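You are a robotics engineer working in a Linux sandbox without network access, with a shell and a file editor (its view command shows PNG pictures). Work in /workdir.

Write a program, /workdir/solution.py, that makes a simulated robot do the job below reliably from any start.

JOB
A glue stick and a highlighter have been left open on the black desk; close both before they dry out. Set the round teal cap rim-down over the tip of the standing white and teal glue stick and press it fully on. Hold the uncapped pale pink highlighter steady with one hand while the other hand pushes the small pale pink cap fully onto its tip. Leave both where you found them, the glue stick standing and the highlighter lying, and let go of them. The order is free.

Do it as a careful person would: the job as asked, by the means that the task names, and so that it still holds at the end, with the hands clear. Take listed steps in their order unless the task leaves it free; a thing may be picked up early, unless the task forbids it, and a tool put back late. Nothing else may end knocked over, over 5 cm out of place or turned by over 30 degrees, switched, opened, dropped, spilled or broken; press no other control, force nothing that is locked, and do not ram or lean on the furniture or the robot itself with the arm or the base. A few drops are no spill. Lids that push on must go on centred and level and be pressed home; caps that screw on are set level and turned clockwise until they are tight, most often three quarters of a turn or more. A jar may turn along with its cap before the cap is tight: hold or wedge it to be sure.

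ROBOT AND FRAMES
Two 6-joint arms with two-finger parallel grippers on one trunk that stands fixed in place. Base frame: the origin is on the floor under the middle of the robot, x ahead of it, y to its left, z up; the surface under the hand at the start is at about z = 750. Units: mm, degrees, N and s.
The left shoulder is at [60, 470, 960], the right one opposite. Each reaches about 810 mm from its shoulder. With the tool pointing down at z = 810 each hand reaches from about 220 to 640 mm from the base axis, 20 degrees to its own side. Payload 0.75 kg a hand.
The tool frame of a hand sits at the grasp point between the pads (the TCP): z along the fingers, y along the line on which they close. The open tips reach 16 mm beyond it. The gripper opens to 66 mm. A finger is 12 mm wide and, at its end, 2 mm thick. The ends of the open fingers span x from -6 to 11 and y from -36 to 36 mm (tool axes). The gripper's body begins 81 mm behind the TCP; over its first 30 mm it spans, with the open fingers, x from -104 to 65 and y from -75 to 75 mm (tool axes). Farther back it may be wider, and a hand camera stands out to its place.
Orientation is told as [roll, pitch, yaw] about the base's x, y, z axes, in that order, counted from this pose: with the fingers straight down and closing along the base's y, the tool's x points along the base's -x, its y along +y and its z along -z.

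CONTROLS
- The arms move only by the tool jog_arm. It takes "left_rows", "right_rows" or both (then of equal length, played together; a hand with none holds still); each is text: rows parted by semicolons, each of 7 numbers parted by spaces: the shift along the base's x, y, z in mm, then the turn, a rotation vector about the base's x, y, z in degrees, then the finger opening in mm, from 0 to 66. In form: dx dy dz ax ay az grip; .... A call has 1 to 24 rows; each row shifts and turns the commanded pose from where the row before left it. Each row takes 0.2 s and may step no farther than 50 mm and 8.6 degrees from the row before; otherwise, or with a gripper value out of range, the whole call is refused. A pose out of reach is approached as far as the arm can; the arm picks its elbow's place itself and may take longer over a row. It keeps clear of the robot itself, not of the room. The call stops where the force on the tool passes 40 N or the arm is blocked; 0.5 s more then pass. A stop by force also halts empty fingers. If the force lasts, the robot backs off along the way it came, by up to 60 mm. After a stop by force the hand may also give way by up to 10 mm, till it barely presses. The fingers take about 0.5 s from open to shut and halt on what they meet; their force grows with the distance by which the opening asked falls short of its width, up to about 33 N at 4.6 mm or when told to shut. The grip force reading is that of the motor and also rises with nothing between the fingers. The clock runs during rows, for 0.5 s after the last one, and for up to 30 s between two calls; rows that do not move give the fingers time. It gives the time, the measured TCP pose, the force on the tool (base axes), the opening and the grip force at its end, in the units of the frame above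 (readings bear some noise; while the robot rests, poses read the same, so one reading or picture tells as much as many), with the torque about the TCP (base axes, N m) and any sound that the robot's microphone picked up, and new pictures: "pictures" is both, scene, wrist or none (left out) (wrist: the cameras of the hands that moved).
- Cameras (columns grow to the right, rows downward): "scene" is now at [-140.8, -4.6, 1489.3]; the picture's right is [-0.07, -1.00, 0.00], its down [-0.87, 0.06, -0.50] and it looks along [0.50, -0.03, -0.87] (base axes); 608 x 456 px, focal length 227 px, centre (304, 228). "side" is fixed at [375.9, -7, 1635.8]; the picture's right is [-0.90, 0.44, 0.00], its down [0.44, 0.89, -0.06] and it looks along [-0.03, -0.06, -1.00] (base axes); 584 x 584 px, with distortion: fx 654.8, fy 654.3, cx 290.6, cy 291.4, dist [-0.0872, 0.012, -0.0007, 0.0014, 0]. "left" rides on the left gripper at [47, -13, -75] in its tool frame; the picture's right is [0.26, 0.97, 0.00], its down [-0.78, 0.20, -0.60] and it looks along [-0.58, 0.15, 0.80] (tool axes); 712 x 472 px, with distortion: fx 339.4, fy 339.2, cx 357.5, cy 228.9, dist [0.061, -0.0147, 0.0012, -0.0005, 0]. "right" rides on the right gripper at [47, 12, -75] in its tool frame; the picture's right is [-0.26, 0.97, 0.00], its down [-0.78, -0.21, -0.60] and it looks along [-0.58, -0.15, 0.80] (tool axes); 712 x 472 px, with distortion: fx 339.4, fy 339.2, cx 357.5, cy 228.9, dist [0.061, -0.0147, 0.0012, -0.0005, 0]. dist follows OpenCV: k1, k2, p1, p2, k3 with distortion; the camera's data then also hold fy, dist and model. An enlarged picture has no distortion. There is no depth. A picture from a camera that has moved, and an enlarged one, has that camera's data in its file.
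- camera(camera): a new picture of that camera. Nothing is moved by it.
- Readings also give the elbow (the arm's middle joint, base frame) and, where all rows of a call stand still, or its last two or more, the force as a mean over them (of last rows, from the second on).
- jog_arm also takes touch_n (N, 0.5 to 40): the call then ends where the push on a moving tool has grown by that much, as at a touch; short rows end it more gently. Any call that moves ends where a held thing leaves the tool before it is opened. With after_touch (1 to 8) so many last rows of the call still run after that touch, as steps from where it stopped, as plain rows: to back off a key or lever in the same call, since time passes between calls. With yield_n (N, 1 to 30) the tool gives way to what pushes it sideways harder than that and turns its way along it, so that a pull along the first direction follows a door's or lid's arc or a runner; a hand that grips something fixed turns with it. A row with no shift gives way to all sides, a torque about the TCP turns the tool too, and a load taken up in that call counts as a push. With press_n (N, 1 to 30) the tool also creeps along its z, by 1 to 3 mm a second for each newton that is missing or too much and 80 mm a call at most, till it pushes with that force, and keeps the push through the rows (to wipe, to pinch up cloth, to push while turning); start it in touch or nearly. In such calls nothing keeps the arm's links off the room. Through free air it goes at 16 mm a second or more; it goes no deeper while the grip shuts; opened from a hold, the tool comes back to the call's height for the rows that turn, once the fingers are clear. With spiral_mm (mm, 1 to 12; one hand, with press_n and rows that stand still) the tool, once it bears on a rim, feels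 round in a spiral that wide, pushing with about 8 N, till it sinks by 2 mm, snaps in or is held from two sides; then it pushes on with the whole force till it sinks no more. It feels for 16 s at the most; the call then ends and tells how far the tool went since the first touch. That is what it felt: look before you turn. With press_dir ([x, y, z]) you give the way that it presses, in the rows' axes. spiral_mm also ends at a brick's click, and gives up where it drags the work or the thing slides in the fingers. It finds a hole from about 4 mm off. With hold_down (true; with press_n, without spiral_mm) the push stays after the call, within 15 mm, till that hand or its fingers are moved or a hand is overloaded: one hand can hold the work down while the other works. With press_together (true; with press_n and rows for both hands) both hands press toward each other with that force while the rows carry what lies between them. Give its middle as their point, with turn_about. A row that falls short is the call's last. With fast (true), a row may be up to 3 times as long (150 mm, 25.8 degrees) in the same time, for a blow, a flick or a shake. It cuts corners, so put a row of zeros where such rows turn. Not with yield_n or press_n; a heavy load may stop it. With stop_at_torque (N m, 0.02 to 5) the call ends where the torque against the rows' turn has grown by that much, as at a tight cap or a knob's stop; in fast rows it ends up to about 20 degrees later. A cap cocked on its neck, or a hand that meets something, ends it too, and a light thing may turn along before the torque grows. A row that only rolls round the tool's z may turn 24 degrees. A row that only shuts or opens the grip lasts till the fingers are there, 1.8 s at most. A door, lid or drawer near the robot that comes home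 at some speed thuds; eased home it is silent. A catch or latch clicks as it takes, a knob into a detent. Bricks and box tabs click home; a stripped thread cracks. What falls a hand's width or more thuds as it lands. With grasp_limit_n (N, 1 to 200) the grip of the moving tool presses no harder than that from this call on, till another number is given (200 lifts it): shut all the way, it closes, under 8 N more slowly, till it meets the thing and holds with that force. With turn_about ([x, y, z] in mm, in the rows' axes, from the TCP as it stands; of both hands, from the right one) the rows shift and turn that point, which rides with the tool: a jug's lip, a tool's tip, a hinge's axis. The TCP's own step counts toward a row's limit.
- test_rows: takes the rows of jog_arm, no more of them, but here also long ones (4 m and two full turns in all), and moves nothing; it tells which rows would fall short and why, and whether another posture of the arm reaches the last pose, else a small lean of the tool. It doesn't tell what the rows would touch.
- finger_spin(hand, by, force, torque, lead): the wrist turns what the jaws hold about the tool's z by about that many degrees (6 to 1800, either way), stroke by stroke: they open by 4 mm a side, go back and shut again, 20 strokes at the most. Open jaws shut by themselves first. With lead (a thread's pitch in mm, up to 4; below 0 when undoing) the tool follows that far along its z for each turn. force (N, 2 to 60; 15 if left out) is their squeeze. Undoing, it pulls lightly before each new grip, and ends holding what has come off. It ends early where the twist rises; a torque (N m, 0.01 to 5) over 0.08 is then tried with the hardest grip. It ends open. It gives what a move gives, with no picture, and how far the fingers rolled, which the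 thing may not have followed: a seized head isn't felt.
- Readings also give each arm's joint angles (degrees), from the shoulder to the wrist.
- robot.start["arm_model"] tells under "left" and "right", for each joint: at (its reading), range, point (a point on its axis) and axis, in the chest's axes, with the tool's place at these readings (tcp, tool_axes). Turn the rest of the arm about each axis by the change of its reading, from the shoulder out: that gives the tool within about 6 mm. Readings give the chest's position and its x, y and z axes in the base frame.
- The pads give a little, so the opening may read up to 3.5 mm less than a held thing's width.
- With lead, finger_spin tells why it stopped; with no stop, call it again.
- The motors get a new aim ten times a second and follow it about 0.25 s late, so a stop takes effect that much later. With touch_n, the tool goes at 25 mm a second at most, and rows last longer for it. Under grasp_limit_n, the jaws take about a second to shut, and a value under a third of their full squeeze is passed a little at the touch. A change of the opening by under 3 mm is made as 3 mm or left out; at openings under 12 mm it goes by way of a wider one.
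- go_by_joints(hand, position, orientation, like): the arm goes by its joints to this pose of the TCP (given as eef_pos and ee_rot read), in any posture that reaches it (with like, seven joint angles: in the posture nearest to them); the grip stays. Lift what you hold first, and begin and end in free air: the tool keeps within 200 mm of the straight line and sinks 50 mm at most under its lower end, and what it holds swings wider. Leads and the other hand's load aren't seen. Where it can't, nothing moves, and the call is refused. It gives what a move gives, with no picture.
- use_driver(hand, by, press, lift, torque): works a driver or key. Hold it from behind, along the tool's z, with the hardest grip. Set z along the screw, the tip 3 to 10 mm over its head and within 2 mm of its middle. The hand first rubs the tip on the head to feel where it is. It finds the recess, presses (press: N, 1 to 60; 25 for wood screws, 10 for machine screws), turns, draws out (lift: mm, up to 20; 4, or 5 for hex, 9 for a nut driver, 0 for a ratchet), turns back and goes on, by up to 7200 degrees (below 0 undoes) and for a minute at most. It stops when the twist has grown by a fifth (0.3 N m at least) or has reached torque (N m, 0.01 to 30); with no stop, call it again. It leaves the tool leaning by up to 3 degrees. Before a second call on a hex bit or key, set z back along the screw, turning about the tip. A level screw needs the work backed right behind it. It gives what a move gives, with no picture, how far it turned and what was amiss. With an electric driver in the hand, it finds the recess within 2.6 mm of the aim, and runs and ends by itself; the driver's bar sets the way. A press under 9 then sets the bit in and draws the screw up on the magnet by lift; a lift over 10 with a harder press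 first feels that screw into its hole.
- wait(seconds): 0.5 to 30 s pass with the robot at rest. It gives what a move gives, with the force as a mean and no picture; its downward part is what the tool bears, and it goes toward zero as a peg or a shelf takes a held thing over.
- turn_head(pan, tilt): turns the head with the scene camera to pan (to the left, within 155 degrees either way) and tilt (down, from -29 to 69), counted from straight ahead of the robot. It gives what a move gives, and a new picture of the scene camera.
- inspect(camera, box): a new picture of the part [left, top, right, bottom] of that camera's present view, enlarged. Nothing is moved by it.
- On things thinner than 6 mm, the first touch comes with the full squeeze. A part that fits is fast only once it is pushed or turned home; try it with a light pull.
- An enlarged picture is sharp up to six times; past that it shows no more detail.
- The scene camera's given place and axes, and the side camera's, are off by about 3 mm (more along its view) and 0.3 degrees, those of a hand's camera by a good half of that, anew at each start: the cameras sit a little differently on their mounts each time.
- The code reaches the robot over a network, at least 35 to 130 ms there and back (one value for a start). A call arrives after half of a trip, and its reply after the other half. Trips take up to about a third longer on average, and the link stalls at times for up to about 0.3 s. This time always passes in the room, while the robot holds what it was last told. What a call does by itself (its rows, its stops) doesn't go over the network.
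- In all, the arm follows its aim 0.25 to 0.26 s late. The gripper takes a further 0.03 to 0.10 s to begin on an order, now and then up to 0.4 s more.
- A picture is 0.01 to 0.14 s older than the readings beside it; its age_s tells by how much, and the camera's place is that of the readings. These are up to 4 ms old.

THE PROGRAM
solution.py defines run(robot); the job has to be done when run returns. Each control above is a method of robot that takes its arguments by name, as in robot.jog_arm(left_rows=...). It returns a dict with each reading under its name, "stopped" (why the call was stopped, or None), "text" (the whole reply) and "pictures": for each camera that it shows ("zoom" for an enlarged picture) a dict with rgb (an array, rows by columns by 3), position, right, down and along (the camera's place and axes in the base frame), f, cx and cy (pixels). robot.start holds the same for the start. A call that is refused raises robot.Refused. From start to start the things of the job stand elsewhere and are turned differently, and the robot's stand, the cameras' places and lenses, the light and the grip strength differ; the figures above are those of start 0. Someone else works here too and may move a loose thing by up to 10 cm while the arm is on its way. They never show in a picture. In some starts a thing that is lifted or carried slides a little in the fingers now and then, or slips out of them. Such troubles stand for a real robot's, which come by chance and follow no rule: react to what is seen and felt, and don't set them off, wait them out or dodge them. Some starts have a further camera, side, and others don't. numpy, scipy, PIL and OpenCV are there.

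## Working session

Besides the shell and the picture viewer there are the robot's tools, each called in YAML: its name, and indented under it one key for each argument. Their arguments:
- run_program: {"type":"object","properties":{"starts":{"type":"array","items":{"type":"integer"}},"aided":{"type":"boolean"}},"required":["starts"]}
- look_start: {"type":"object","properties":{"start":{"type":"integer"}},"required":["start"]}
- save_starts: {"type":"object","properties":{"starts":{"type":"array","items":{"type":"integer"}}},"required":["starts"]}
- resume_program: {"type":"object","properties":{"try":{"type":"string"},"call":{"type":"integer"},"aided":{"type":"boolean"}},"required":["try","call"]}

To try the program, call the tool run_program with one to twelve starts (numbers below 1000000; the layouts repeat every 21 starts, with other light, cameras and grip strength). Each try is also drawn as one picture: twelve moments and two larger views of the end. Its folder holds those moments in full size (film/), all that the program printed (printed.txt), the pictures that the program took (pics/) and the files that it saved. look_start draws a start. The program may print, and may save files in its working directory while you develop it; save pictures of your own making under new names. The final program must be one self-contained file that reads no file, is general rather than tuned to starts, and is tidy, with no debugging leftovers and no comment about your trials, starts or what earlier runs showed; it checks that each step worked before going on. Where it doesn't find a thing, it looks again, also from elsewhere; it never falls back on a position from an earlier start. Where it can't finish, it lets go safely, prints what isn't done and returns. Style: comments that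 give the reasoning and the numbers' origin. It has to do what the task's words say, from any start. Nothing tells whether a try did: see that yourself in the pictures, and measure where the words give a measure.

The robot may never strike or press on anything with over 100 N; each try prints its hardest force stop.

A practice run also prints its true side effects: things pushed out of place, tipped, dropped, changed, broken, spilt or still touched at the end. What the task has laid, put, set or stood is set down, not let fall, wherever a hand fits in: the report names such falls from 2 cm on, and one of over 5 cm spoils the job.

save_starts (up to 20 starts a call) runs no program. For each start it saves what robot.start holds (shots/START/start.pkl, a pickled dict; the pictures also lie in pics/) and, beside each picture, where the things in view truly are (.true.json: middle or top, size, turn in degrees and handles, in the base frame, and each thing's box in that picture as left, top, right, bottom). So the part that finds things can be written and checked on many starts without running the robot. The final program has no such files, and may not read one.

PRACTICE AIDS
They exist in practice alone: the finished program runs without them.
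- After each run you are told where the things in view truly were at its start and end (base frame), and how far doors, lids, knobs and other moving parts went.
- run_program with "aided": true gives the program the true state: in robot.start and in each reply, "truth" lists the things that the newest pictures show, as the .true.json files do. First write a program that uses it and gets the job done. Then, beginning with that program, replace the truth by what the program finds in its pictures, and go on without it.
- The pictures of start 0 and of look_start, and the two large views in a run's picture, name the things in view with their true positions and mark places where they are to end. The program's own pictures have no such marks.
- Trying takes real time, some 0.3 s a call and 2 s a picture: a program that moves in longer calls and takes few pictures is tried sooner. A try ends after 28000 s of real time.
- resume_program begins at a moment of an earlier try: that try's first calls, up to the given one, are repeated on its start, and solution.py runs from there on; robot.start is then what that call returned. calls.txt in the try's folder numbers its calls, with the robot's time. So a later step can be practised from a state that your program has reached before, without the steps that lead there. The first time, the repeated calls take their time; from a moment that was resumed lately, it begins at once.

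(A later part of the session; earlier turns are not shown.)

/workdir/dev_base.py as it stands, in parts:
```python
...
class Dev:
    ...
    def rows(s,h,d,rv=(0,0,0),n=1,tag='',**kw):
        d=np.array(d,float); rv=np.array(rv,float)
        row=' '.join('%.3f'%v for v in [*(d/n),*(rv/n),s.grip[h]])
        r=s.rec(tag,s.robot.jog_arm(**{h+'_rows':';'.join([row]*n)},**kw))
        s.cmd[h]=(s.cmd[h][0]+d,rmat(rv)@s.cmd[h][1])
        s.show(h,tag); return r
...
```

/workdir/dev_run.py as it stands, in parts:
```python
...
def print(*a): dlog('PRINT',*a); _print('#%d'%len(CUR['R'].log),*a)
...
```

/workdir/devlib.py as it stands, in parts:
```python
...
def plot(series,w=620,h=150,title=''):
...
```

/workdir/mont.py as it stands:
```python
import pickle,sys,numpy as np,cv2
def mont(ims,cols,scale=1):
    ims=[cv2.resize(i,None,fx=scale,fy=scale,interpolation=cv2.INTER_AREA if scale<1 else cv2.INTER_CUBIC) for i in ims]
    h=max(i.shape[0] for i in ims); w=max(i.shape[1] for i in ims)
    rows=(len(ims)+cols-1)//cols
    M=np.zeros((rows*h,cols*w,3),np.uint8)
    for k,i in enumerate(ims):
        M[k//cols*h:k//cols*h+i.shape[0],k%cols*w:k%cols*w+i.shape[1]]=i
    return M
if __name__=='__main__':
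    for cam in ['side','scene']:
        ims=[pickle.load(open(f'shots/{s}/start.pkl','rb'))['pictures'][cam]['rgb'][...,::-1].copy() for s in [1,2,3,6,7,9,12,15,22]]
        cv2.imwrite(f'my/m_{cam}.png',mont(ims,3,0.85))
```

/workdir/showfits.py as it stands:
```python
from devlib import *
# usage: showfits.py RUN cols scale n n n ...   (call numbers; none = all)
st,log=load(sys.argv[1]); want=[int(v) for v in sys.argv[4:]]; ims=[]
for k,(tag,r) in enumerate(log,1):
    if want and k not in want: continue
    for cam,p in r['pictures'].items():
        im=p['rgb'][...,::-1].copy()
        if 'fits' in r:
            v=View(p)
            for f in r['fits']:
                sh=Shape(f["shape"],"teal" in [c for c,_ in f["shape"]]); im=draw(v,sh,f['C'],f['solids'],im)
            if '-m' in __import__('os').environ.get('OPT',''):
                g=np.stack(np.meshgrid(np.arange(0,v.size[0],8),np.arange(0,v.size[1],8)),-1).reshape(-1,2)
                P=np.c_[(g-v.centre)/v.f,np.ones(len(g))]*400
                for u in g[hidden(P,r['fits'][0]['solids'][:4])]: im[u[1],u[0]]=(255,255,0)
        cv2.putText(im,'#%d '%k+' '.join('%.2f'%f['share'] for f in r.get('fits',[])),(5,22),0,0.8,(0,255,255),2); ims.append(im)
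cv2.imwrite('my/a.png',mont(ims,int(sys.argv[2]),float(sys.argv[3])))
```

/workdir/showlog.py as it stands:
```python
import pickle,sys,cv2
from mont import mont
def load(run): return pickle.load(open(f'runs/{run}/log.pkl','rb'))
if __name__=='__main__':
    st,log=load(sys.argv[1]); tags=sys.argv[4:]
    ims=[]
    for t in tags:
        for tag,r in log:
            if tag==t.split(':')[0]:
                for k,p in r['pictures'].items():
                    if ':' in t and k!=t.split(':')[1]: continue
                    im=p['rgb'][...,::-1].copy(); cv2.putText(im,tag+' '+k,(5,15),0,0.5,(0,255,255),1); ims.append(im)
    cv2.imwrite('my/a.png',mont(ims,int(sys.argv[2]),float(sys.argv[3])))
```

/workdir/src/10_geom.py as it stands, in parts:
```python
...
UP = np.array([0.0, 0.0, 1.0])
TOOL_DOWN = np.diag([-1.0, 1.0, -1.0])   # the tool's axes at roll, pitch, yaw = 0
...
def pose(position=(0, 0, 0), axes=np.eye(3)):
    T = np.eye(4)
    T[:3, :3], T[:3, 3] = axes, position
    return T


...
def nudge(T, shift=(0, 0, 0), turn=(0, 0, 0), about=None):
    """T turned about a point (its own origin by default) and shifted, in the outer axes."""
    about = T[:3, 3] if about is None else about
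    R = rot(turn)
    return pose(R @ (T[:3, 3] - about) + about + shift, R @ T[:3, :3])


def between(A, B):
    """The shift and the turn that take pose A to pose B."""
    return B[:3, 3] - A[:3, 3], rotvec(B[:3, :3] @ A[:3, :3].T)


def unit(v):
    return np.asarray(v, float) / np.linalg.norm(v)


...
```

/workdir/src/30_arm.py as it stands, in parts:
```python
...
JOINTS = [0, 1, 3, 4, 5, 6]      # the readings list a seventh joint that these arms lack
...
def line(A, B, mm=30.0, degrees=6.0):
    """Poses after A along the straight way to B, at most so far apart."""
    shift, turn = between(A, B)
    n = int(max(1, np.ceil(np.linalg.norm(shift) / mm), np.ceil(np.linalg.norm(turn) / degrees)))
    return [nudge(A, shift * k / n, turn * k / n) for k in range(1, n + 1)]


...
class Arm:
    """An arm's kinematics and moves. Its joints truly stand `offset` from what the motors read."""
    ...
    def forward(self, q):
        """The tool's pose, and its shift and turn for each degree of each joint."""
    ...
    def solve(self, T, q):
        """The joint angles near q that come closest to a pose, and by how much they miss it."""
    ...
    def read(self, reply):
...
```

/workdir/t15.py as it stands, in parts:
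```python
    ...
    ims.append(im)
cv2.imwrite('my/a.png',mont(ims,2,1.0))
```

```bash
cd /workdir && cat > t16.py <<'EOF'
from devlib import *
for run in sys.argv[1:]:
    st,log=load(run); print(run)
    prev=None
    for k,(tag,r) in enumerate(log,1):
        n,kw=r['call']
        if n=='go_by_joints' and kw['hand']=='right' and (abs(kw['like'][5])<30 or kw['like'][5]<0 or prev[5]<0):
            print(k,'from',np.round(prev),'to',np.round(kw['like']),np.round(kw['position']),np.round(kw['orientation']),'got',np.round(r['right_joint angles']))
        if 'right_joint angles' in r: prev=r['right_joint angles']
print(np.array(st['arm_model']['right']['range']))
EOF
python3 t16.py 021_start3 021_start5 021_start6 021_start9 020_start1 020_start4 | cut -c1-220 | sed 's/  */ /g;s/\. / /g'; python3 t16.py 021_start7 | sed 's/  */ /g;s/\. / /g' | head -5
```

```text
021_start3
277 from [50 18 0 90 -0 65 3.] to [ 49 23 0 100 -0 20 1.] [418 -56 904.] [ 1 -39 48.] got [ 49 22 0 100 0 20 1.]
278 from [ 49 22 0 100 0 20 1.] to [ 49 28 0 110 -0 -25 -1.] [443 -32 909.] [ -1 -69 50.] got [ 49 28 0 109 -0 -25 -0.]
279 from [ 49 28 0 109 -0 -25 -0.] to [ 49 25 0 104 -1 14 1.] [414 -62 874.] [ 1 -40 48.] got [ 49 26 0 105 0 12 1.]
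353 from [50 18 0 90 -1 66 3.] to [ 49 23 0 100 -1 21 1.] [417 -56 906.] [ 0 -39 48.] got [ 50 22 0 100 -1 21 2.]
354 from [ 50 22 0 100 -1 21 2.] to [ 49 28 0 110 -1 -24 -0.] [441 -31 910.] [ -2 -69 51.] got [ 49 27 0 110 -0 -25 -1.]
355 from [ 49 27 0 110 -0 -25 -1.] to [ 48 33 0 120 -0 -70 -2.] [424 -56 949.] [-167 -81 -144.] got [ 49 32 0 119 0 -69 -2.]
399 from [ 47 31 0 119 -3 -60 -3.] to [ 47 27 0 108 -3 -14 -2.] [452 -48 904.] [ -7 -61 56.] got [ 47 28 0 109 -2 -15 -2.]
400 from [ 47 28 0 109 -2 -15 -2.] to [47 23 0 97 -3 31 0.] [425 -83 904.] [ -3 -31 50.] got [47 24 0 98 -3 30 0.]
021_start5
113 from [53 26 0 86 1 31 3.] to [ 52 25 0 105 1 -17 0.] [425 1 955.] [ 4 -69 48.] got [ 52 26 0 105 -2 -17 3.]
114 from [ 52 26 0 105 -2 -17 3.] to [ 51 24 0 123 2 -65 -3.] [401 -55 999.] [-171 -80 -140.] got [ 51 25 0 123 1 -64 -2.]
166 from [ 50 29 0 121 -0 -68 -2.] to [ 51 28 0 105 -0 -21 1.] [434 -7 927.] [ 2 -69 49.] got [ 51 29 0 107 -0 -22 1.]
167 from [ 51 29 0 107 -0 -22 1.] to [52 27 0 90 -0 26 4.] [414 -14 921.] [ 3 -39 48.] got [52 28 0 92 0 25 4.]
021_start6
172 from [54 16 0 90 0 39 3.] to [ 53 14 0 108 0 -8 -0.] [ 404 -16 1013.] [ 0 -68 53.] got [ 53 15 0 107 -4 -8 3.]
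173 from [ 53 15 0 107 -4 -8 3.] to [ 51 13 0 125 0 -55 -4.] [ 387 -60 1051.] [-157 -81 -152.] got [ 52 14 0 124 0 -54 -4.]
227 from [ 50 14 0 124 0 -54 -3.] to [ 52 14 0 108 -0 -8 1.] [ 413 -23 1015.] [ 1 -68 51.] got [ 52 14 0 108 -1 -9 1.]
228 from [ 52 14 0 108 -1 -9 1.] to [53 14 0 92 -1 38 5.] [ 384 -40 1013.] [ 2 -38 48.] got [53 14 0 92 -1 38 4.]
021_start9
223 from [55 27 0 76 -0 68 9.] to [54 33 0 82 1 27 5.] [424 27 917.] [ 5 -41 46.] got [54 32 0 81 1 27 5.]
224 from [54 32 0 81 1 27 5.] to [ 53 39 0 88 1 -15 1.] [466 60 926.] [ 8 -71 44.] got [ 53 38 0 86 1 -14 2.]
225 from [ 53 38 0 86 1 -14 2.] to [54 35 0 86 0 19 6.] [422 22 879.] [ 5 -41 46.] got [54 37 0 86 0 19 6.]
293 from [54 28 0 75 0 69 8.] to [53 33 0 81 1 28 4.] [425 24 917.] [ 5 -40 46.] got [53 32 0 81 2 27 4.]
294 from [53 32 0 81 2 27 4.] to [ 53 39 0 88 2 -14 1.] [466 57 925.] [ 6 -70 45.] got [ 53 38 0 87 2 -14 1.]
295 from [ 53 38 0 87 2 -14 1.] to [54 36 0 86 1 20 4.] [420 20 877.] [ 5 -41 46.] got [54 37 0 87 0 19 5.]
365 from [54 28 0 75 1 70 7.] to [53 33 0 81 1 28 4.] [426 25 918.] [ 5 -40 46.] got [53 32 0 80 2 28 4.]
366 from [53 32 0 80 2 28 4.] to [ 52 39 0 87 2 -14 0.] [467 58 926.] [ 7 -70 45.] got [ 53 38 0 86 2 -14 1.]
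367 from [ 53 38 0 86 2 -14 1.] to [53 36 0 85 1 20 4.] [423 21 878.] [ 5 -41 46.] got [53 37 0 86 2 19 4.]
508 from [54 29 0 73 1 70 6.] to [53 34 0 80 1 28 3.] [429 26 918.] [ 5 -40 47.] got [53 32 0 80 2 28 3.]
509 from [53 32 0 80 2 28 3.] to [ 52 39 0 87 2 -14 -0.] [468 57 926.] [ 5 -70 46.] got [ 52 38 0 86 1 -14 1.]
510 from [ 52 38 0 86 1 -14 1.] to [53 36 0 85 1 20 4.] [425 19 878.] [ 4 -41 47.] got [53 37 0 86 1 19 4.]
587 from [54 29 0 73 0 69 7.] to [53 34 0 80 1 27 4.] [432 29 919.] [ 5 -41 47.] got [53 33 0 79 1 27 4.]
588 from [53 33 0 79 1 27 4.] to [ 52 39 0 87 2 -15 1.] [470 61 928.] [ 7 -71 45.] got [ 52 39 0 86 0 -14 2.]
589 from [ 52 39 0 86 0 -14 2.] to [53 36 0 84 1 20 4.] [430 24 881.] [ 5 -42 46.] got [53 38 0 85 1 19 4.]
020_start1
197 from [56 29 0 72 -3 71 11.] to [55 31 0 88 -3 24 7.] [400 16 906.] [ 3 -40 49.] got [56 29 0 88 -3 24 7.]
198 from [56 29 0 88 -3 24 7.] to [ 55 32 0 104 -2 -23 3.] [406 29 912.] [ 4 -70 51.] got [ 55 31 0 103 -2 -23 3.]
199 from [ 55 31 0 103 -2 -23 3.] to [ 55 34 0 119 -2 -71 -1.] [375 -16 958.] [-173 -80 -131.] got [ 55 32 0 118 -1 -70 -0.]
242 from [ 53 33 0 118 -3 -68 1.] to [ 54 31 0 103 -4 -22 5.] [413 20 909.] [ 4 -68 51.] got [ 54 33 0 105 -3 -22 4.]
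243 from [ 54 33 0 105 -3 -22 4.] to [54 29 0 89 -5 24 8.] [408 -0 904.] [ 1 -39 49.] got [54 31 0 90 -5 24 9.]
020_start4
95 from [49 25 0 86 1 33 6.] to [ 50 22 0 106 1 -15 5.] [439 -20 972.] [ 14 -69 35.] got [ 50 23 0 106 0 -15 5.]
96 from [ 50 23 0 106 0 -15 5.] to [ 51 20 0 126 1 -64 3.] [ 396 -67 1016.] [ 159 -80 -109.] got [ 50 21 0 125 1 -63 3.]
143 from [ 49 21 0 124 -0 -61 5.] to [ 49 22 0 105 -0 -14 6.] [450 -27 968.] [ 15 -67 33.] got [ 49 21 0 106 -1 -14 7.]
144 from [ 49 21 0 106 -1 -14 7.] to [48 23 0 87 -1 34 8.] [445 -44 965.] [ 6 -38 38.] got [48 22 0 88 -1 33 8.]
[[-175 175.]
 [-104 70.]
 [ 0 0.]
 [ 2 178.]
 [-175 175.]
 [-105 126.]
 [-175 175.]]
021_start7
203 from [ 57 19 0 86 -12 35 23.] to [ 52 18 0 103 -24 -13 26.] [ 416 12 1028.] [ 16 -73 40.] got [ 52 19 0 102 -25 -13 27.]
204 from [ 52 19 0 102 -25 -13 27.] to [ 57 19 0 94 -13 27 25.] [383 -9 970.] [ 6 -43 39.] got [ 57 19 0 95 -12 26 24.]
284 from [ 57 19 0 85 -12 34 25.] to [ 52 18 0 102 -24 -14 27.] [ 413 16 1029.] [ 22 -73 35.] got [ 52 19 0 102 -23 -14 27.]
286 from [ 52 19 0 100 -28 -13 32.] to [ 57 18 0 88 -15 33 28.] [ 396 -5 1020.] [ 7 -45 35.] got [ 57 19 0 88 -16 33 29.]
```

```bash
cd /workdir && cat t13.py | head -50; d(){ cut -c1-190 runs/$1/dev.txt | sed 's/  */ /g'; }; d 021_start8 | grep -B8 -m1 PRINT | cut -c1-150; for r in 3 5 6 7 8 9; do echo == $r; d 021_start$r | grep -E '^#[0-9]+ > (cap_on|let_go)' | head -6 | tr '\n' ';'; echo; done
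```

```text
from devlib import *
import json
def world(n):
    st=pickle.load(open('shots/%d/start.pkl'%n,'rb'))
    class Fake: start=st
    W=World(Fake); tr={}
    for f in glob.glob('shots/%d/pics/*.true.json'%n):
        j=json.load(open(f))
        for t in (j if isinstance(j,list) else j['things']): tr.setdefault(t['name'],t)
    TN={'glue stick':'glue stick','teal cap':'glue stick cap','highlighter':'highlighter','pink cap':'highlighter cap'}
    for t in W.things:
        if TN[t.name] in tr: W.put(t,true_pose(tr[TN[t.name]]),[3,3,.5,.1,.1,3])
    pen=W.pen
    if pen.place is not None:
        c=apply(pen.T,pen.shape.middle)*[1,1,0]+[0,0,750]
        if W.teal_cap.place is None: W.put(W.teal_cap,pose(c+[159,158,0]),np.ones(6))
        if W.pink_cap.place is None: W.put(W.pink_cap,pose(c+[53,10,0],rot([0,0,45])),np.ones(6))
    return W
def balls(W,*skip): return np.vstack([skin(t.shape,t.T) for t in W.things if t not in skip])
if __name__=='__main__':
  for n in range(21):
    W=world(n)
    if any(t.place is None for t in W.things): W=world(n+21) if n+21<40 else W
    if any(t.place is None for t in W.things): print(n,'missing',[t.name for t in W.things if t.place is None]); continue
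    t0=time.time(); out=[]
    for arm in W.arms.values():
        for lean in (25,33,41,50):
            c,G,q,far=best_pick(arm,W.teal_cap,lean,balls(W,W.teal_cap))
            if G is None or c==np.inf: continue
            c2,q2,seat=best_mate(arm,W.teal_cap,inv(G),W.stick,W.stick.T,balls(W,W.teal_cap,W.stick))
            out.append((round(c+c2,1),round(c,1),arm.hand[0],lean,far,np.round(q),None if q2 is None else np.round(q2)))
    out.sort(key=lambda o:o[0]); print('\n',n,'stick',W.stick.T[:2,3],'glue',out[0] if out else None,'%.1fs'%(time.time()-t0))
    W.stick.shape=Shape(STICK_BODY+[("teal",rod(25,61.8,96.4))],True)
    for th,arms,leans in ((W.pink_cap,('left',),(20,30,40,50)),(W.pen,('right',),(90,80,98))):
        for h in arms:
            o=[best_pick(W.arms[h],th,l,balls(W,th,W.teal_cap,W.pink_cap)) for l in leans]
            print('      ',th.name,h,' '.join('%d:%.1f@%s'%(l,c,None if c==np.inf else int(round(heading(-(th.T@G)[:3,0])))) for l,(c,G,q,far) in zip(leans,o)),end='')
#164 > survey
#164 > travel left
#165 l go [414.2 1. 896.2] err [-0.9 1.9 -3.8 0.8 0.4 0.1] F [ 0.3 0.3 -9.6] gap 44.8 
#166 l swung [ 302.9 325.9 1015.1] q [ 29.5 -21.1 120.5 1.7 70.7 -0.2] off [ 0.6 0.3 -0. -0.8 -1.2 -0.2] t 108.2
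#169 s glue stick ok 0.78 n239 [-0.4 1.5 -2.9] [-0.4 -0.1 -0.1] doubt [4.5 0.2] err [-1.6 -0.7 7.2] tilt 0
#170 s highlighter ok 0.95 n274 [-0.6 -1.1 -1.4] [-0.8 0.2 0.4] doubt [10.3 10. ] err [-2. -0.4 0. ] tilt 90
#171 s pink cap ok 0.93 n70 [ 1.1 0.3 -1.2] [-0.3 1. 1.1] doubt [ 4.4 10. ] err [-2.3 -0. -0.1] tilt 0
#171 > close_highlighter
#171 PRINT Beginning anew: there is no safe way to take the pink cap.
== 3
#24 > cap_on right glue stick;#227 > let_go right;#291 > let_go right;#305 > let_go left;#363 > cap_on left highlighter;#393 > let_go left;
== 5
#20 > cap_on left glue stick;#71 > let_go left;#125 > cap_on left highlighter;#159 > let_go left;#179 > let_go right;
== 6
#27 > cap_on left glue stick;#74 > let_go left;#119 > let_go right;#182 > cap_on left highlighter;#220 > let_go left;#240 > let_go right;
== 7
#25 > cap_on left glue stick;#153 > let_go left;#216 > let_go right;#230 > let_go left;#298 > let_go right;#314 > let_go left;
== 8
#23 > cap_on left glue stick;#162 > let_go left;
== 9
#28 > cap_on left glue stick;#173 > let_go left;#236 > let_go right;#251 > let_go left;#306 > let_go right;#321 > let_go left;
```

```bash
cd /workdir && cat > t17.py <<'EOF'
import re,sys,numpy as np
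np.set_printoptions(precision=1,suppress=True)
def nums(s): return np.array([float(v) for v in re.findall(r'-?\d+\.?\d*',s)])
for run in sys.argv[1:]:
    L=open('runs/%s/dev.txt'%run).read().split('\n'); rows=[]; on=False
    for l in L:
        if '> cap_on' in l: on=True; rows=[]; name=l.split('cap_on')[1]; n0=int(l.split()[0][1:])
        if on and 'RIM' in l:
            cam=l.split()[1]; v=nums(l.split('RIM')[1]); rows.append((cam,v))
        if on and ('> let_go' in l or 'PRINT' in l):
            on=False; tip=14 if 'glue' in name else 13
            txt=''
            for cam in sorted(set(c for c,_ in rows)):
                a=np.array([v for c,v in rows if c==cam and v[2]<tip-3]); 
                if len(a): txt+=' %s in: %s last z %.1f |'%(cam,np.median(a,0)[[0,1,3,4]],a[-1,2])
            print(run,name,int(l.split()[0][1:])-n0,'calls',txt, 'TROUBLE' if 'PRINT' in l else '')
EOF
python3 t17.py 021_start{3,5,6,7,8,9}
```

```text
021_start3  right glue stick 203 calls  r in: [-1.  -0.7 -0.1  0.2] last z 1.4 | s in: [-0.3 -0.8 -0.1  0. ] last z 1.2 | 
021_start3  left highlighter 30 calls  l in: [ 0.1 -0.2 -0.2 -0.1] last z 0.4 | 
021_start5  left glue stick 51 calls  l in: [-1.1  0.7  0.2 -0.1] last z -3.5 | s in: [ 0.1  0.6  0.1 -0.1] last z -4.4 | 
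021_start5  left highlighter 34 calls  l in: [-0.3  0.2  0.2  0.1] last z -0.3 | 
021_start6  left glue stick 47 calls  l in: [ 0.1  0.2 -0.2  0.3] last z 1.1 | s in: [-0.7  0.6 -0.2  0.2] last z 1.0 | 
021_start6  left highlighter 38 calls  l in: [ 0.  -0.4  0.2  0.3] last z 0.3 | 
021_start7  left glue stick 128 calls  l in: [-0.2 -0.1 -0.1 -0.2] last z 1.1 | s in: [-0.6  0.6 -0.1 -0.1] last z 2.1 | 
021_start8  left glue stick 139 calls  l in: [-0.9  0.4 -0.1  0.1] last z 0.7 | s in: [-0.7 -0.5 -0.2  0.2] last z 1.5 | 
021_start9  left glue stick 145 calls  l in: [-0.9  0.9 -0.1  0. ] last z 0.1 | s in: [-1.1 -0.2  0.   0.1] last z 1.7 | 
```

```bash
cd /workdir && cat > t18.py <<'EOF'
import re,sys,numpy as np
def nums(s): return np.array([float(v) for v in re.findall(r'-?\d+\.?\d*',s)])
for run in sys.argv[1:]:
    L=open('runs/%s/dev.txt'%run).read().split('\n'); on=False; out=[]; F=0; tilt='';ez=0
    for l in L:
        if '> cap_on' in l and 'glue' in l: on=True
        if on and '> let_go' in l: break
        if not on: continue
        if ' go ' in l: F=nums(l.split(' F ')[1])[2]; ez=nums(l.split('err')[1])[2]
        if 'glue stick' in l and 'tilt' in l and l.split()[1]!='s': tilt=l.split('tilt')[1].strip()
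        if 'RIM' in l and l.split()[1]!='s':
            v=nums(l.split('RIM')[1])
            if v[2]<21.5: out.append('%.1f,%.1f,%.1f F%d%s'%(*v[:3],F,' T'+tilt if tilt!='0' else ''))
            elif out and out[-1]!='|': out.append('|')
    print(run,'; '.join(out).replace('; |;',' |\n   '))
EOF
python3 t18.py 021_start{5,6,7,8,9}
```

```text
021_start5 -0.8,0.8,19.3 F5; -1.0,-0.1,14.8 F4; -1.1,-0.3,9.2 F5; -1.6,0.8,3.5 F4 T1; -0.8,0.4,1.6 F13; -1.0,0.7,1.1 F16; -3.0,2.8,-3.5 F21 T1
021_start6 -0.1,1.1,20.5 F2; 0.1,0.9,14.7 F3; 1.1,-0.7,10.9 F6 T2; 0.5,-0.0,6.4 F2 T1; 0.3,-0.2,2.4 F5 T2; 0.0,0.4,2.2 F10 T1; -0.1,0.4,2.0 F16 T1; -0.5,0.7,1.1 F21 T1
021_start7 0.8,-1.1,20.7 F9; 1.2,-1.5,20.7 F11 T1; 1.3,-1.6,20.5 F10; 1.6,-2.0,20.3 F14 |
    0.5,-0.4,20.4 F4; 0.7,-1.1,20.5 F7 T1; 1.1,-1.4,20.4 F9 T1; 1.4,-2.1,20.2 F10 T1 |
    2.2,-1.1,20.5 F8; 2.5,-1.5,20.5 F10 T1; 2.8,-2.3,20.3 F11 T1; 2.6,-2.2,20.4 F10 |
    0.7,0.6,20.3 F3 T1; -0.3,1.1,20.8 F2; -1.9,0.7,15.4 F1 T1; -1.2,-0.7,10.7 F5 T1; 1.0,-0.4,6.0 F4 T1; 0.8,0.2,1.9 F3 T2; -0.2,-0.1,1.8 F9 T1; -0.2,0.0,1.6 F14 T1; -0.4,0.1,1.1 F20 T1
021_start8 -0.7,1.3,19.7 F6 T1; -0.6,0.4,19.7 F6 T2; 1.0,-1.6,18.5 F7 T4; 0.9,-0.2,18.5 F8 T4 |
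    1.0,2.1,20.3 F0 T1; 1.7,0.9,20.4 F5 T1; 1.2,2.0,20.3 F6; 1.1,1.0,20.2 F5 T1 |
    -0.4,1.9,21.0 F1; 1.4,-1.3,20.8 F6; 1.6,-1.3,20.5 F7; 1.1,-0.5,20.7 F7 T1 |
    -0.2,0.6,20.7 F4; -0.7,0.9,16.8 F5; -1.3,1.2,11.9 F5; -0.9,-0.3,9.7 F5; -1.3,1.1,4.2 F3; 0.6,0.2,1.6 F6 T2; -0.5,0.4,1.5 F12; -0.9,0.5,0.7 F17
021_start9 -0.7,0.6,20.6 F3 T1; 1.1,-0.4,20.4 F6 T2; 0.1,-0.5,20.3 F6 T2 |
    0.4,2.1,21.0 F2; 1.1,0.9,20.7 F7 T1; 1.1,0.9,20.7 F7 T1; 1.2,0.4,20.5 F8 T1 |
    0.4,1.1,20.9 F-3 T1; 1.2,0.6,20.6 F7 T1; 0.9,0.5,20.5 F7 T1; 0.2,0.8,20.7 F7 T1 |
    0.3,1.9,20.7 F0 T1; 0.4,2.0,20.7 F4; 0.3,2.1,20.9 F4 |
    -1.5,2.0,20.7 F2; -1.2,1.9,14.8 F3; 0.3,0.6,11.8 F4 T1; -1.4,2.6,5.6 F2 T1; -1.0,1.0,2.1 F6; -0.1,0.1,1.7 F6 T2; -0.8,0.6,1.8 F13; -0.7,0.8,1.6 F17; -2.0,1.5,0.1 F22 T1
```

```bash
cd /workdir && cat > t19.py <<'EOF'
from devlib import *
def series(run,hand):
    st,log=load(run)
    class Fake: start=st
    A=Arm(Fake,hand); aim=A.reading; out=[]; qa=A.q
    for k,(tag,r) in enumerate(log,1):
        n,kw=r['call']; rows=[]
        if n=='go_by_joints' and kw['hand']==hand:
            aim=pose(kw['position'],Rotation.from_euler('xyz',kw['orientation'],degrees=True).as_matrix()@TOOL_DOWN)
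        elif n=='jog_arm' and hand+'_rows' in kw:
            for row in kw[hand+'_rows'].split(';'):
                v=[float(x) for x in row.split()]; aim=nudge(aim,v[:3],v[3:6]); rows.append(v)
        else: continue
        q0=A.q; A.read(r)
        if r['stopped']: aim=A.reading
        qa0=qa; qa=A.solve(aim,A.q)[0]
        out.append(dict(k=k,n=len(rows),q0=q0,q=A.q,a0=qa0,a=qa,F=A.force,T=A.reading,raw=np.array(r[hand+'_joint angles'])[JOINTS],t=r['clock']))
    return out
if __name__=='__main__':
    S=[s for s in series(sys.argv[1],sys.argv[2]) if int(sys.argv[3])<=s['k']<=int(sys.argv[4])]
    ims=[]
    for j in range(6):
        ims.append(plot([np.array([s['a'][j] for s in S]),np.array([s['q'][j] for s in S])],w=900,h=170,title='j%d'%j))
        im=np.full((170,400,3),255,np.uint8); dq=np.array([s['q'][j]-s['q0'][j] for s in S]); e=np.array([s['a'][j]-s['q'][j] for s in S])
        m=np.abs(dq).max(); lo,hi=e.min(),e.max()
        for x,y in zip(dq,e): cv2.circle(im,(int(200+190*np.sign(x)*np.sqrt(abs(x)/m)),int(160-150*(y-lo)/(hi-lo))),2,(0,0,200),-1)
        cv2.putText(im,'e %.2f..%.2f dq<%.2f'%(lo,hi,m),(0,12),0,.4,(0,0,0)); cv2.line(im,(200,0),(200,170),(200,200,200))
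        ims[-1]=np.hstack([ims[-1],im])
    cv2.imwrite('my/a.png',np.vstack(ims))
EOF
python3 t19.py 021_start9 left 36 160
```

```text
(no output)
```

View /workdir/my/a.png

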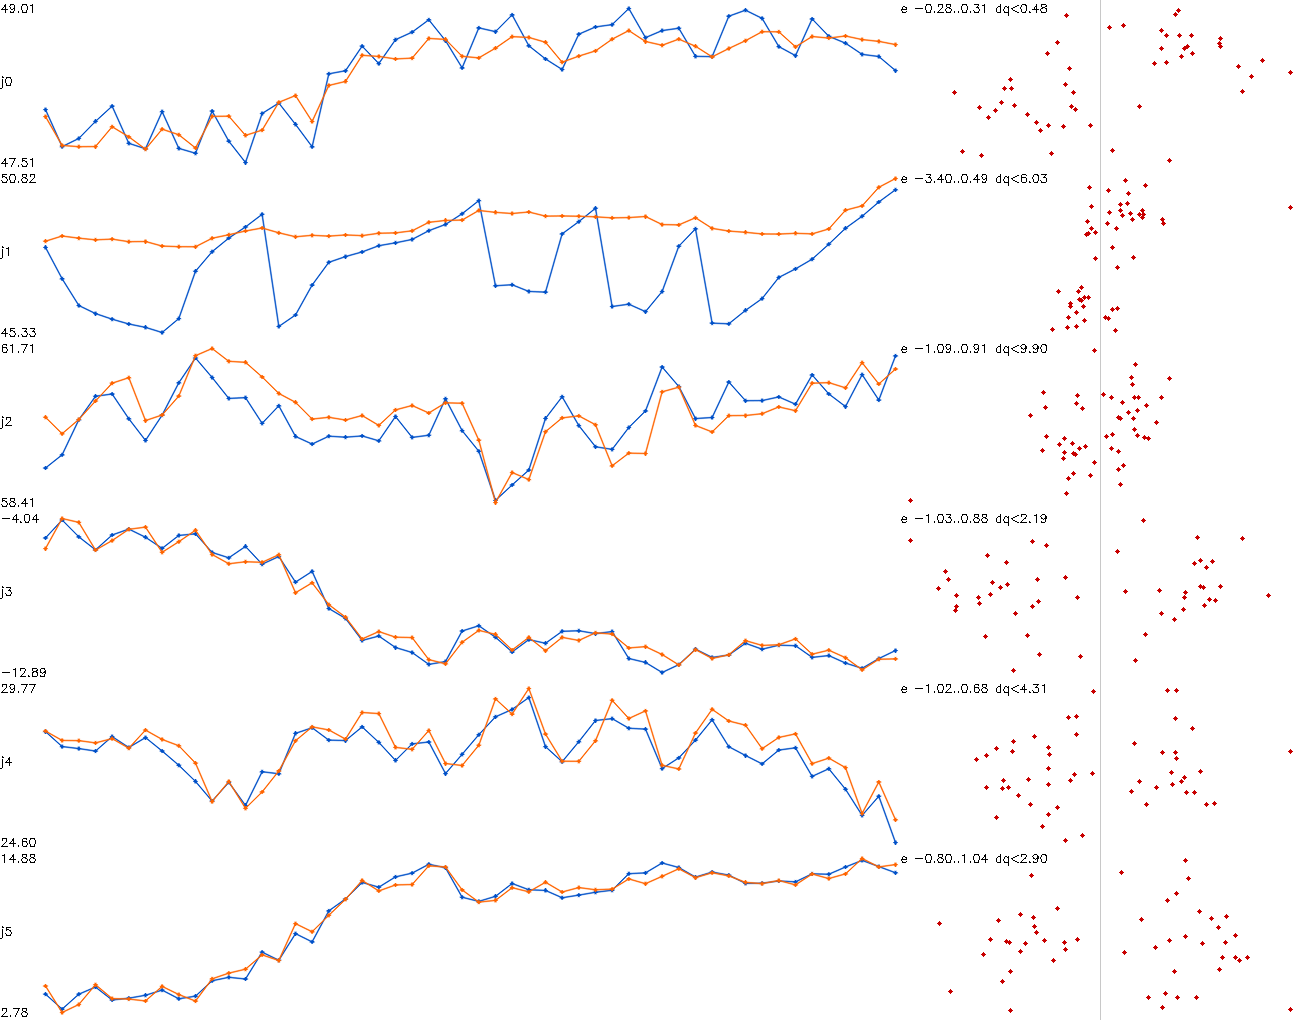

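```bash
cd /workdir && cat > t20.py <<'EOF'
from t19 import *
rowsets=[]
for run in sys.argv[1:]:
  st,log=load(run)
  class Fake: start=st
  for hand in ('left','right'):
    A=Arm(Fake,hand); S=series(run,hand); prev=None
    for s in S:
        Ta,Tq=A.forward(s['a'])[0],A.forward(s['q'])[0]
        rad=unit((Tq[:3,3]-A.shoulder)*[1,1,0]); tan=np.cross(UP,rad); d,t=between(Ta,Tq)
        s['e']=np.array([d@tan,t@rad,t[2],s['q'][2]-s['a'][2]]); s['mv']=np.linalg.norm(between(A.forward(s['a0'])[0],Ta)[0]); s['hand']=hand
    rowsets.append(S)
import collections
for name,sel in (('0 move',lambda s:s['n']==1 and s['mv']<0.01),('1row<3',lambda s:s['n']==1 and .01<s['mv']<3),('1row<8',lambda s:s['n']==1 and 3<s['mv']<8),('1row<20',lambda s:s['n']==1 and 8<s['mv']<20),('2rows',lambda s:s['n']==2),('3-5',lambda s:3<=s['n']<=5),('>5',lambda s:s['n']>5),('joints',lambda s:s['n']==0)):
    a=np.array([(S[i-1]['e'],S[i]['e']) for S in rowsets for i in range(1,len(S)) if sel(S[i])])
    print('%8s'%name,len(a),'sd',a[:,1].std(0),'sd incr',(a[:,1]-a[:,0]).std(0),'corr',np.array([np.corrcoef(a[:,0,j],a[:,1,j])[0,1] for j in range(4)]))
for lag in (1,2,3,5,8):
    a=np.array([(S[i-lag]['e'],S[i]['e']) for S in rowsets for i in range(lag,len(S)) if all(x['n']==1 for x in S[i-lag+1:i+1])])
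    print(lag,len(a),np.array([np.corrcoef(a[:,0,j],a[:,1,j])[0,1] for j in range(4)]))
for lo,hi in ((0,1),(1,1.3),(1.3,2),(2,3),(3,50)):
    a=np.array([(S[i-1]['e'],S[i]['e']) for S in rowsets for i in range(1,len(S)) if S[i]['n']==1 and lo<S[i]['t']-S[i-1]['t']<=hi])
    print('dt',lo,hi,len(a),(a[:,1]-a[:,0]).std(0))
EOF
python3 t20.py 021_start{3,7,8,9} 020_start1
```

```text
  0 move 105 sd [1.51 0.17 0.16 0.31] sd incr [1.31 0.17 0.2  0.25] corr [0.62 0.54 0.49 0.83]
  1row<3 81 sd [2.   0.16 0.24 0.48] sd incr [1.01 0.15 0.24 0.41] corr [0.87 0.49 0.43 0.68]
  1row<8 481 sd [1.73 0.16 0.21 0.45] sd incr [1.79 0.15 0.23 0.33] corr [0.44 0.54 0.4  0.74]
 1row<20 127 sd [1.64 0.14 0.22 0.45] sd incr [1.7  0.17 0.25 0.42] corr [0.52 0.31 0.37 0.61]
   2rows 63 sd [2.07 0.17 0.22 0.77] sd incr [1.74 0.22 0.29 0.65] corr [0.62 0.1  0.26 0.57]
     3-5 101 sd [1.62 0.15 0.22 0.52] sd incr [2.11 0.18 0.25 0.73] corr [ 0.33  0.41  0.3  -0.01]
      >5 55 sd [1.35 0.17 0.18 0.64] sd incr [1.95 0.2  0.26 0.7 ] corr [0.14 0.35 0.05 0.18]
  joints 202 sd [1.43 0.17 0.21 0.53] sd incr [1.72 0.2  0.25 0.75] corr [ 0.17  0.31  0.14 -0.02]
1 894 [0.49 0.44 0.37 0.67]
2 689 [0.05 0.09 0.06 0.31]
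3 589 [-0.03  0.05  0.01  0.13]
5 444 [ 0.04 -0.08 -0.03  0.24]
8 313 [-0.07  0.01  0.08  0.15]
dt 0 1 555 [1.74 0.16 0.23 0.37]
dt 1 1.3 95 [1.97 0.19 0.23 0.42]
dt 1.3 2 205 [1.65 0.16 0.25 0.38]
dt 2 3 4 [1.12 0.21 0.25 0.39]
dt 3 50 31 [0.71 0.16 0.19 0.1 ]
```

```bash
cd /workdir && d(){ cut -c1-190 runs/$1/dev.txt | sed 's/  */ /g'; }; d 021_start5 | grep -v ' s ' | grep -B12 -A7 -m1 '!! snap' | cut -c1-160; for r in 3 5 6 7 8 9; do d 021_start$r | grep -A1 '!! snap' | grep -o 'push.*' | tr '\n' ' '; done;  python3 showfits.py 021_start5 2 0.8 65 68 
```

```text
#59 l go [472.2 11.1 843.2] err [-1.2 0.9 -2. 0.3 0. -0.1] F [ 1.5 -0.7 4.6] gap 25.3 rim [-1.2 1.1 2.7] 
#60 l teal cap ok 0.80 n199 [ 0. -0. 0.] [ -2.4 21. -10.9] doubt [0.2 0.3] err [3.9 2.6 0.3] tilt 1
#60 l glue stick ok 0.95 n202 [-0.1 -0.3 -0.7] [-0.3 -1.6 1. ] doubt [1.6 0.4] err [5. 2.7 0. ] tilt 1
#60 l RIM [-1.6 0.8 3.5] tilt [ 0.3 -0.4]
#62 l go [473.6 10.9 841.6] err [ 0.5 0.5 1. -0.1 -0.3 0.1] F [ 4.6 -7.1 13.8] gap 25.3 rim [0.6 0.5 1. ] push [ 0. 0. -5.]
#63 l teal cap ok 0.71 n200 [ 0.1 0.1 -0.1] [ 1.1 -5.6 3.5] doubt [0.2 0.3] err [5.1 3. 0.2] tilt 1
#63 l glue stick ok 0.97 n212 [-0.2 0.6 -0.2] [ 0.1 -0.6 0. ] doubt [1.3 0.4] err [5. 2.7 0. ] tilt 0
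#63 l RIM [-0.8 0.4 1.6] tilt [-0.3 -0. ]
#65 l go [473.2 11.5 840.7] err [ 0.1 1.1 0.2 -0.1 -0.2 0.3] F [ 11.3 -12.3 16.8] gap 25.3 rim [0.1 1. 0.2] push [ 0. -0. -9.]
#66 l teal cap ok 0.64 n200 [ 0.1 0.5 -0.1] [ 0.5 -0.6 1.1] doubt [0.2 0.3] err [ 4.9 2.7 -0.8] tilt 1
#66 l glue stick ok 0.97 n191 [ 0.2 0. -0. ] [-0. -0.4 0.1] doubt [1. 0.3] err [5. 2.8 0. ] tilt 0
#66 l RIM [-1. 0.7 1.1] tilt [-0.1 -0.1]
#68 !! snap None
#68 l go [471.4 13.6 836.2] err [-1.8 3.1 -4.3 0.6 0.4 0.1] F [ 12.5 -14.2 21.8] gap 23.8 rim [-2. 3.3 -4.3] push [ 0. -0. -13.]
#69 l teal cap NO 0.31 n199 [-0.7 0. 0.1] [-0.8 7.5 -4.2] doubt [0.2 0.3] err [ 2.9 4.9 -4.3] tilt 1
#69 l glue stick ok 0.98 n121 [ 0.3 0.2 -0.6] [-0.2 -0.7 0.4] doubt [1.4 0.3] err [6. 1.9 0. ] tilt 1
#69 l RIM [-3. 2.8 -3.5] tilt [ 0.5 -0.6]
#71 l go [471.2 12. 836.3] err [-1.9 1.4 -4.1 0.5 0.1 -0.1] F [-9.4 12.4 -0.2] gap 23.8 rim [-2. 1.6 -4.1] 
#71 > let_go left
#72 l grip 45.0 gap 44.8 0.0
push [-0.1 -0. -9. ] push [ 0. -0. -9.] push [ 0. -0. -13.] push [-0.1 0. -5. ] push [ -0.1 0.1 -13. ] push [-0.1 -0. -9. ] push [ -0.1 0.1 -13. ] push [-0. -0. -9.] push [ -0. -0. -13.] Traceback (most recent call last):
  File "/workdir/showfits.py", line 17, in <module>
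    cv2.imwrite('my/a.png',mont(ims,int(sys.argv[2]),float(sys.argv[3])))
                           ~~~~^^^^^^^^^^^^^^^^^^^^^^^^^^^^^^^^^^^^^^^^^
  File "/workdir/mont.py", line 4, in mont
    h=max(i.shape[0] for i in ims); w=max(i.shape[1] for i in ims)
ValueError: max() iterable argument is empty
```

View /workdir/my/a.png

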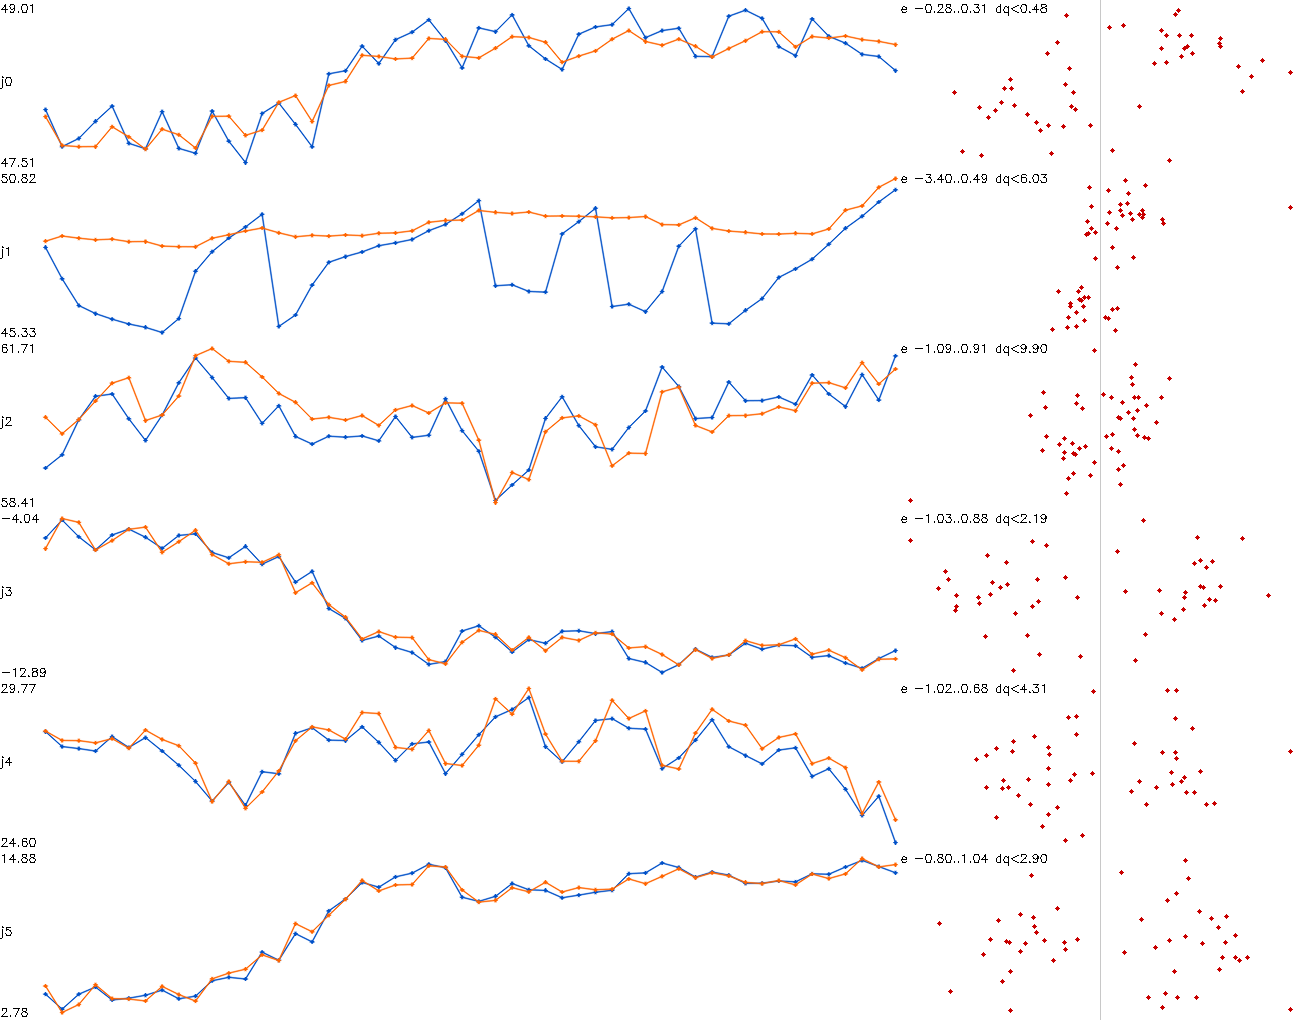

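```bash
cd /workdir && d(){ cut -c1-190 runs/$1/dev.txt | sed 's/  */ /g'; }; for r in 3 5 6 7 8 9; do echo -n "$r: "; d 021_start$r | grep 'grip 0' | head -4 | awk '{printf "%s %s %s; ",$2,$6,$7}'; echo; done; d 021_start5 | sed -n 18,34p | cut -c1-150; python3 showfits.py 021_start5 2 0.8 18 20 66 69
```

```text
3: r 23.8 32.1; l 10.8 31.6; r 10.8 31.6; l 10.8 32.4; 
5: l 25.3 28.7; l 11.0 28.7; r 10.9 29.1; 
6: l 24.0 25.1; r 11.2 24.9; l 11.2 24.9; r 11.2 24.7; 
7: l 25.2 33.6; l 10.8 32.9; r 10.8 33.0; l 10.8 33.1; 
8: l 25.2 29.4; 
9: l 25.2 32.9; l 10.8 32.9; r 10.8 33.0; l 10.8 32.9; 
#14 l teal cap ok 0.96 n197 [-0.7 -0.6 0.8] [-0.1 0.8 -0.2] doubt [2.8 0.8] err [3.9 2.4 0.3] tilt 0
#15 l go [487.2 89.3 802.6] err [ 1. -0.7 -0.6 -0. -0.3 -0.7] F [-6. 5.8 3.6] gap 45.0 
#16 l teal cap ok 0.95 n198 [-0.2 0.4 -0. ] [-0.1 0.3 -0.1] doubt [2.2 0.6] err [3.9 2.4 0.3] tilt 0
#17 l go [492.7 80.3 777.5] err [ 0.5 0.5 -0.3 -0. -0.3 0.3] F [-7.9 7.1 4.9] gap 45.0 
#18 l teal cap ok 0.91 n199 [-0.1 -0.2 0. ] [ 0.2 0.3 -0.1] doubt [2.1 0.5] err [3.9 2.3 0.3] tilt 0
#19 l grip 0 gap 25.3 28.7
#20 l teal cap ok 0.86 n199 [ 1.8 -0.5 0.6] [ 0.5 -0.7 0.6] doubt [2.2 2. ] err [3.9 2.4 0.6] tilt 0
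#20 > cap_on left glue stick
#20 > travel left
#21 l go [494.5 76.2 876.1] err [ 2.6 -2.7 -3.9 -0.1 -0. -0.3] F [-0.8 1. -8.9] gap 25.3 
#22 l swung [424.6 61.4 885.1] q [50.1 27.8 88.2 -6.3 40.4 8.2] off [-0.7 0.1 -0.1 1.3 -1.5 0.4] t 26.0
#23 l go [419.7 61.7 885.9] err [ 0.2 -0.2 0.4 -0.2 -0.1 0.3] F [ 12.1 -15.5 -2.7] gap 25.3 
#24 l teal cap ok 0.88 n199 [ 0.1 -0.2 -0.1] [-1. 13.3 -7.1] doubt [0.9 0.9] err [2.9 1.8 0.7] tilt 0
#24 l glue stick ok 0.92 n98 [-0.7 1.2 -2.4] [ 0.2 0.9 -0.5] doubt [10.4 1.6] err [4.3 2.5 0. ] tilt 0
#25 l go [452.9 31.1 874.6] err [-2.7 3.9 -4.1 0.1 0. 0.2] F [-13.7 15.2 0. ] gap 25.3 
#26 l go [455.8 25.4 877.3] err [ 0.1 -1.8 -1.3 -0. 0.3 -0.4] F [-13.5 16.9 -0.3] gap 25.3 rim [-18.2 15.4 36.9] 
#27 l teal cap ok 0.79 n199 [-0.1 -0. -0.2] [ 0.4 0.4 -0.2] doubt [1. 1.] err [ 4.1 1.5 -2.2] tilt 0
```

View /workdir/my/a.png

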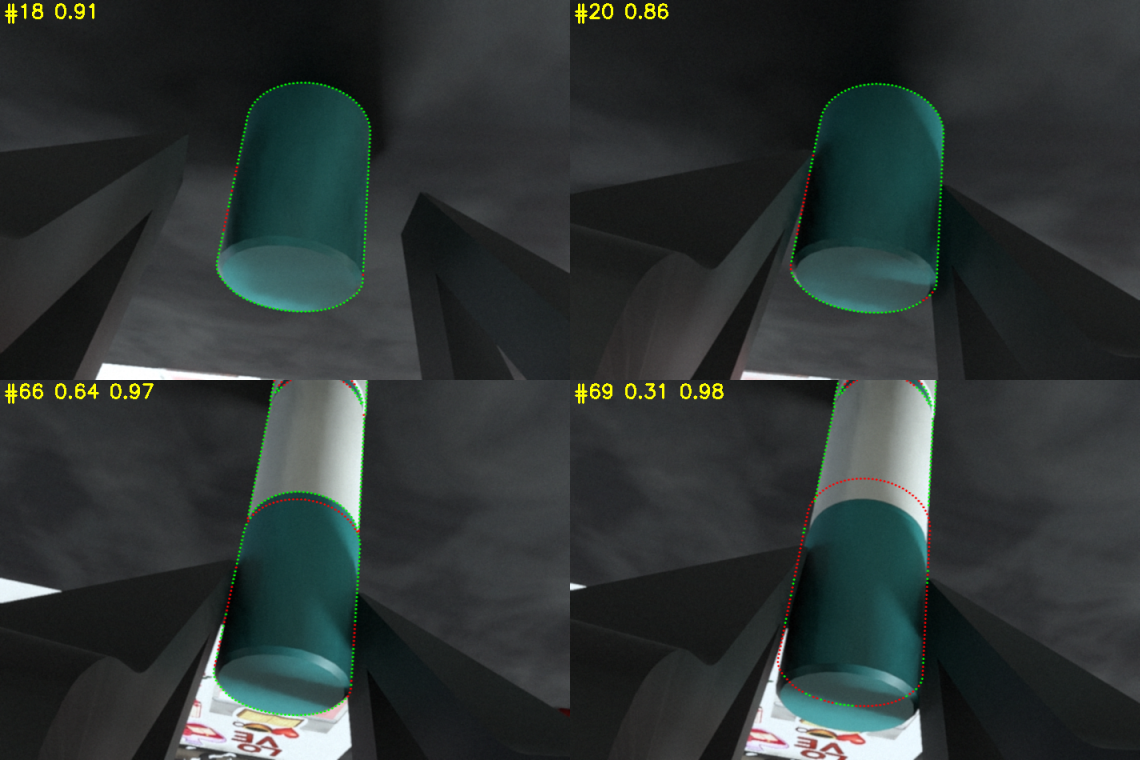

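```bash
cd /workdir && d(){ cut -c1-190 runs/$1/dev.txt | sed 's/  */ /g'; }; for r in 3 5 6 7 8 9; do echo "$r: "; d 021_start$r | grep -E 'push|!! snap' | sed 's/.*!! snap.*/SNAP/; s/.* F \[[^ ]* *[^ ]* *[^ ]* \([^ ]*\)\] gap/F \1 gap/; s/.* F \[[^ ]* [^ ]* \([^ ]*\) *\] gap/F \1 gap/; s/push .* //; s/.*\(F \[\)/\1/' | tr '\n' ';'; echo; done
```

```text
3: 
F 12.7 gap 23.8 rim [-0.3 -1.1 1.7] -5.];SNAP;F 21.7 gap 23.8 rim [-0.2 -0.4 1.3] ];F 13.7 gap 10.8 rim [-1.3 0.6 -0.5] ];SNAP;F 16.8 gap 10.8 rim [-1.2 1.1 0.4] -9.];
5: 
F 13.8 gap 25.3 rim [0.6 0.5 1. ] -5.];F 16.8 gap 25.3 rim [0.1 1. 0.2] -9.];SNAP;F 21.8 gap 23.8 rim [-2. 3.3 -4.3] -13.];SNAP;F 15.8 gap 10.9 rim [ 0.5 0.2 -2.4] ];
6: 
F 10.7 gap 24.0 rim [-0.5 0.8 1.5] ];F 16.9 gap 24.0 rim [-0.8 0.8 1.8] ];SNAP;F 21.6 gap 24.0 rim [-1.5 1. 1. ] ];F 13.4 gap 11.2 rim [-0.1 -0.2 -0.9] -5.];SNAP;F 21.7 gap 11.2 rim [-0. 1.1 0.2] ];
7: 
F 9.8 gap 25.2 rim [-0.6 0.4 1.2] -5.];F 14.7 gap 25.2 rim [-0.2 0.4 1.3] ];SNAP;F 20.4 gap 25.2 rim [-0.9 0.6 1.4] ];
8: 
F 12.1 gap 24.1 rim [-1.3 0.1 1.5] -5.];SNAP;F 17.6 gap 24.1 rim [-1. -0.1 1.3] -9.];
9: 
F 13.6 gap 25.2 rim [-1.7 -0.4 1.8] -5.];F 17.9 gap 25.2 rim [-1.1 -0.3 2.4] -9.];SNAP;F 22.8 gap 25.2 rim [-2.4 0.4 1.2] -13.];
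```

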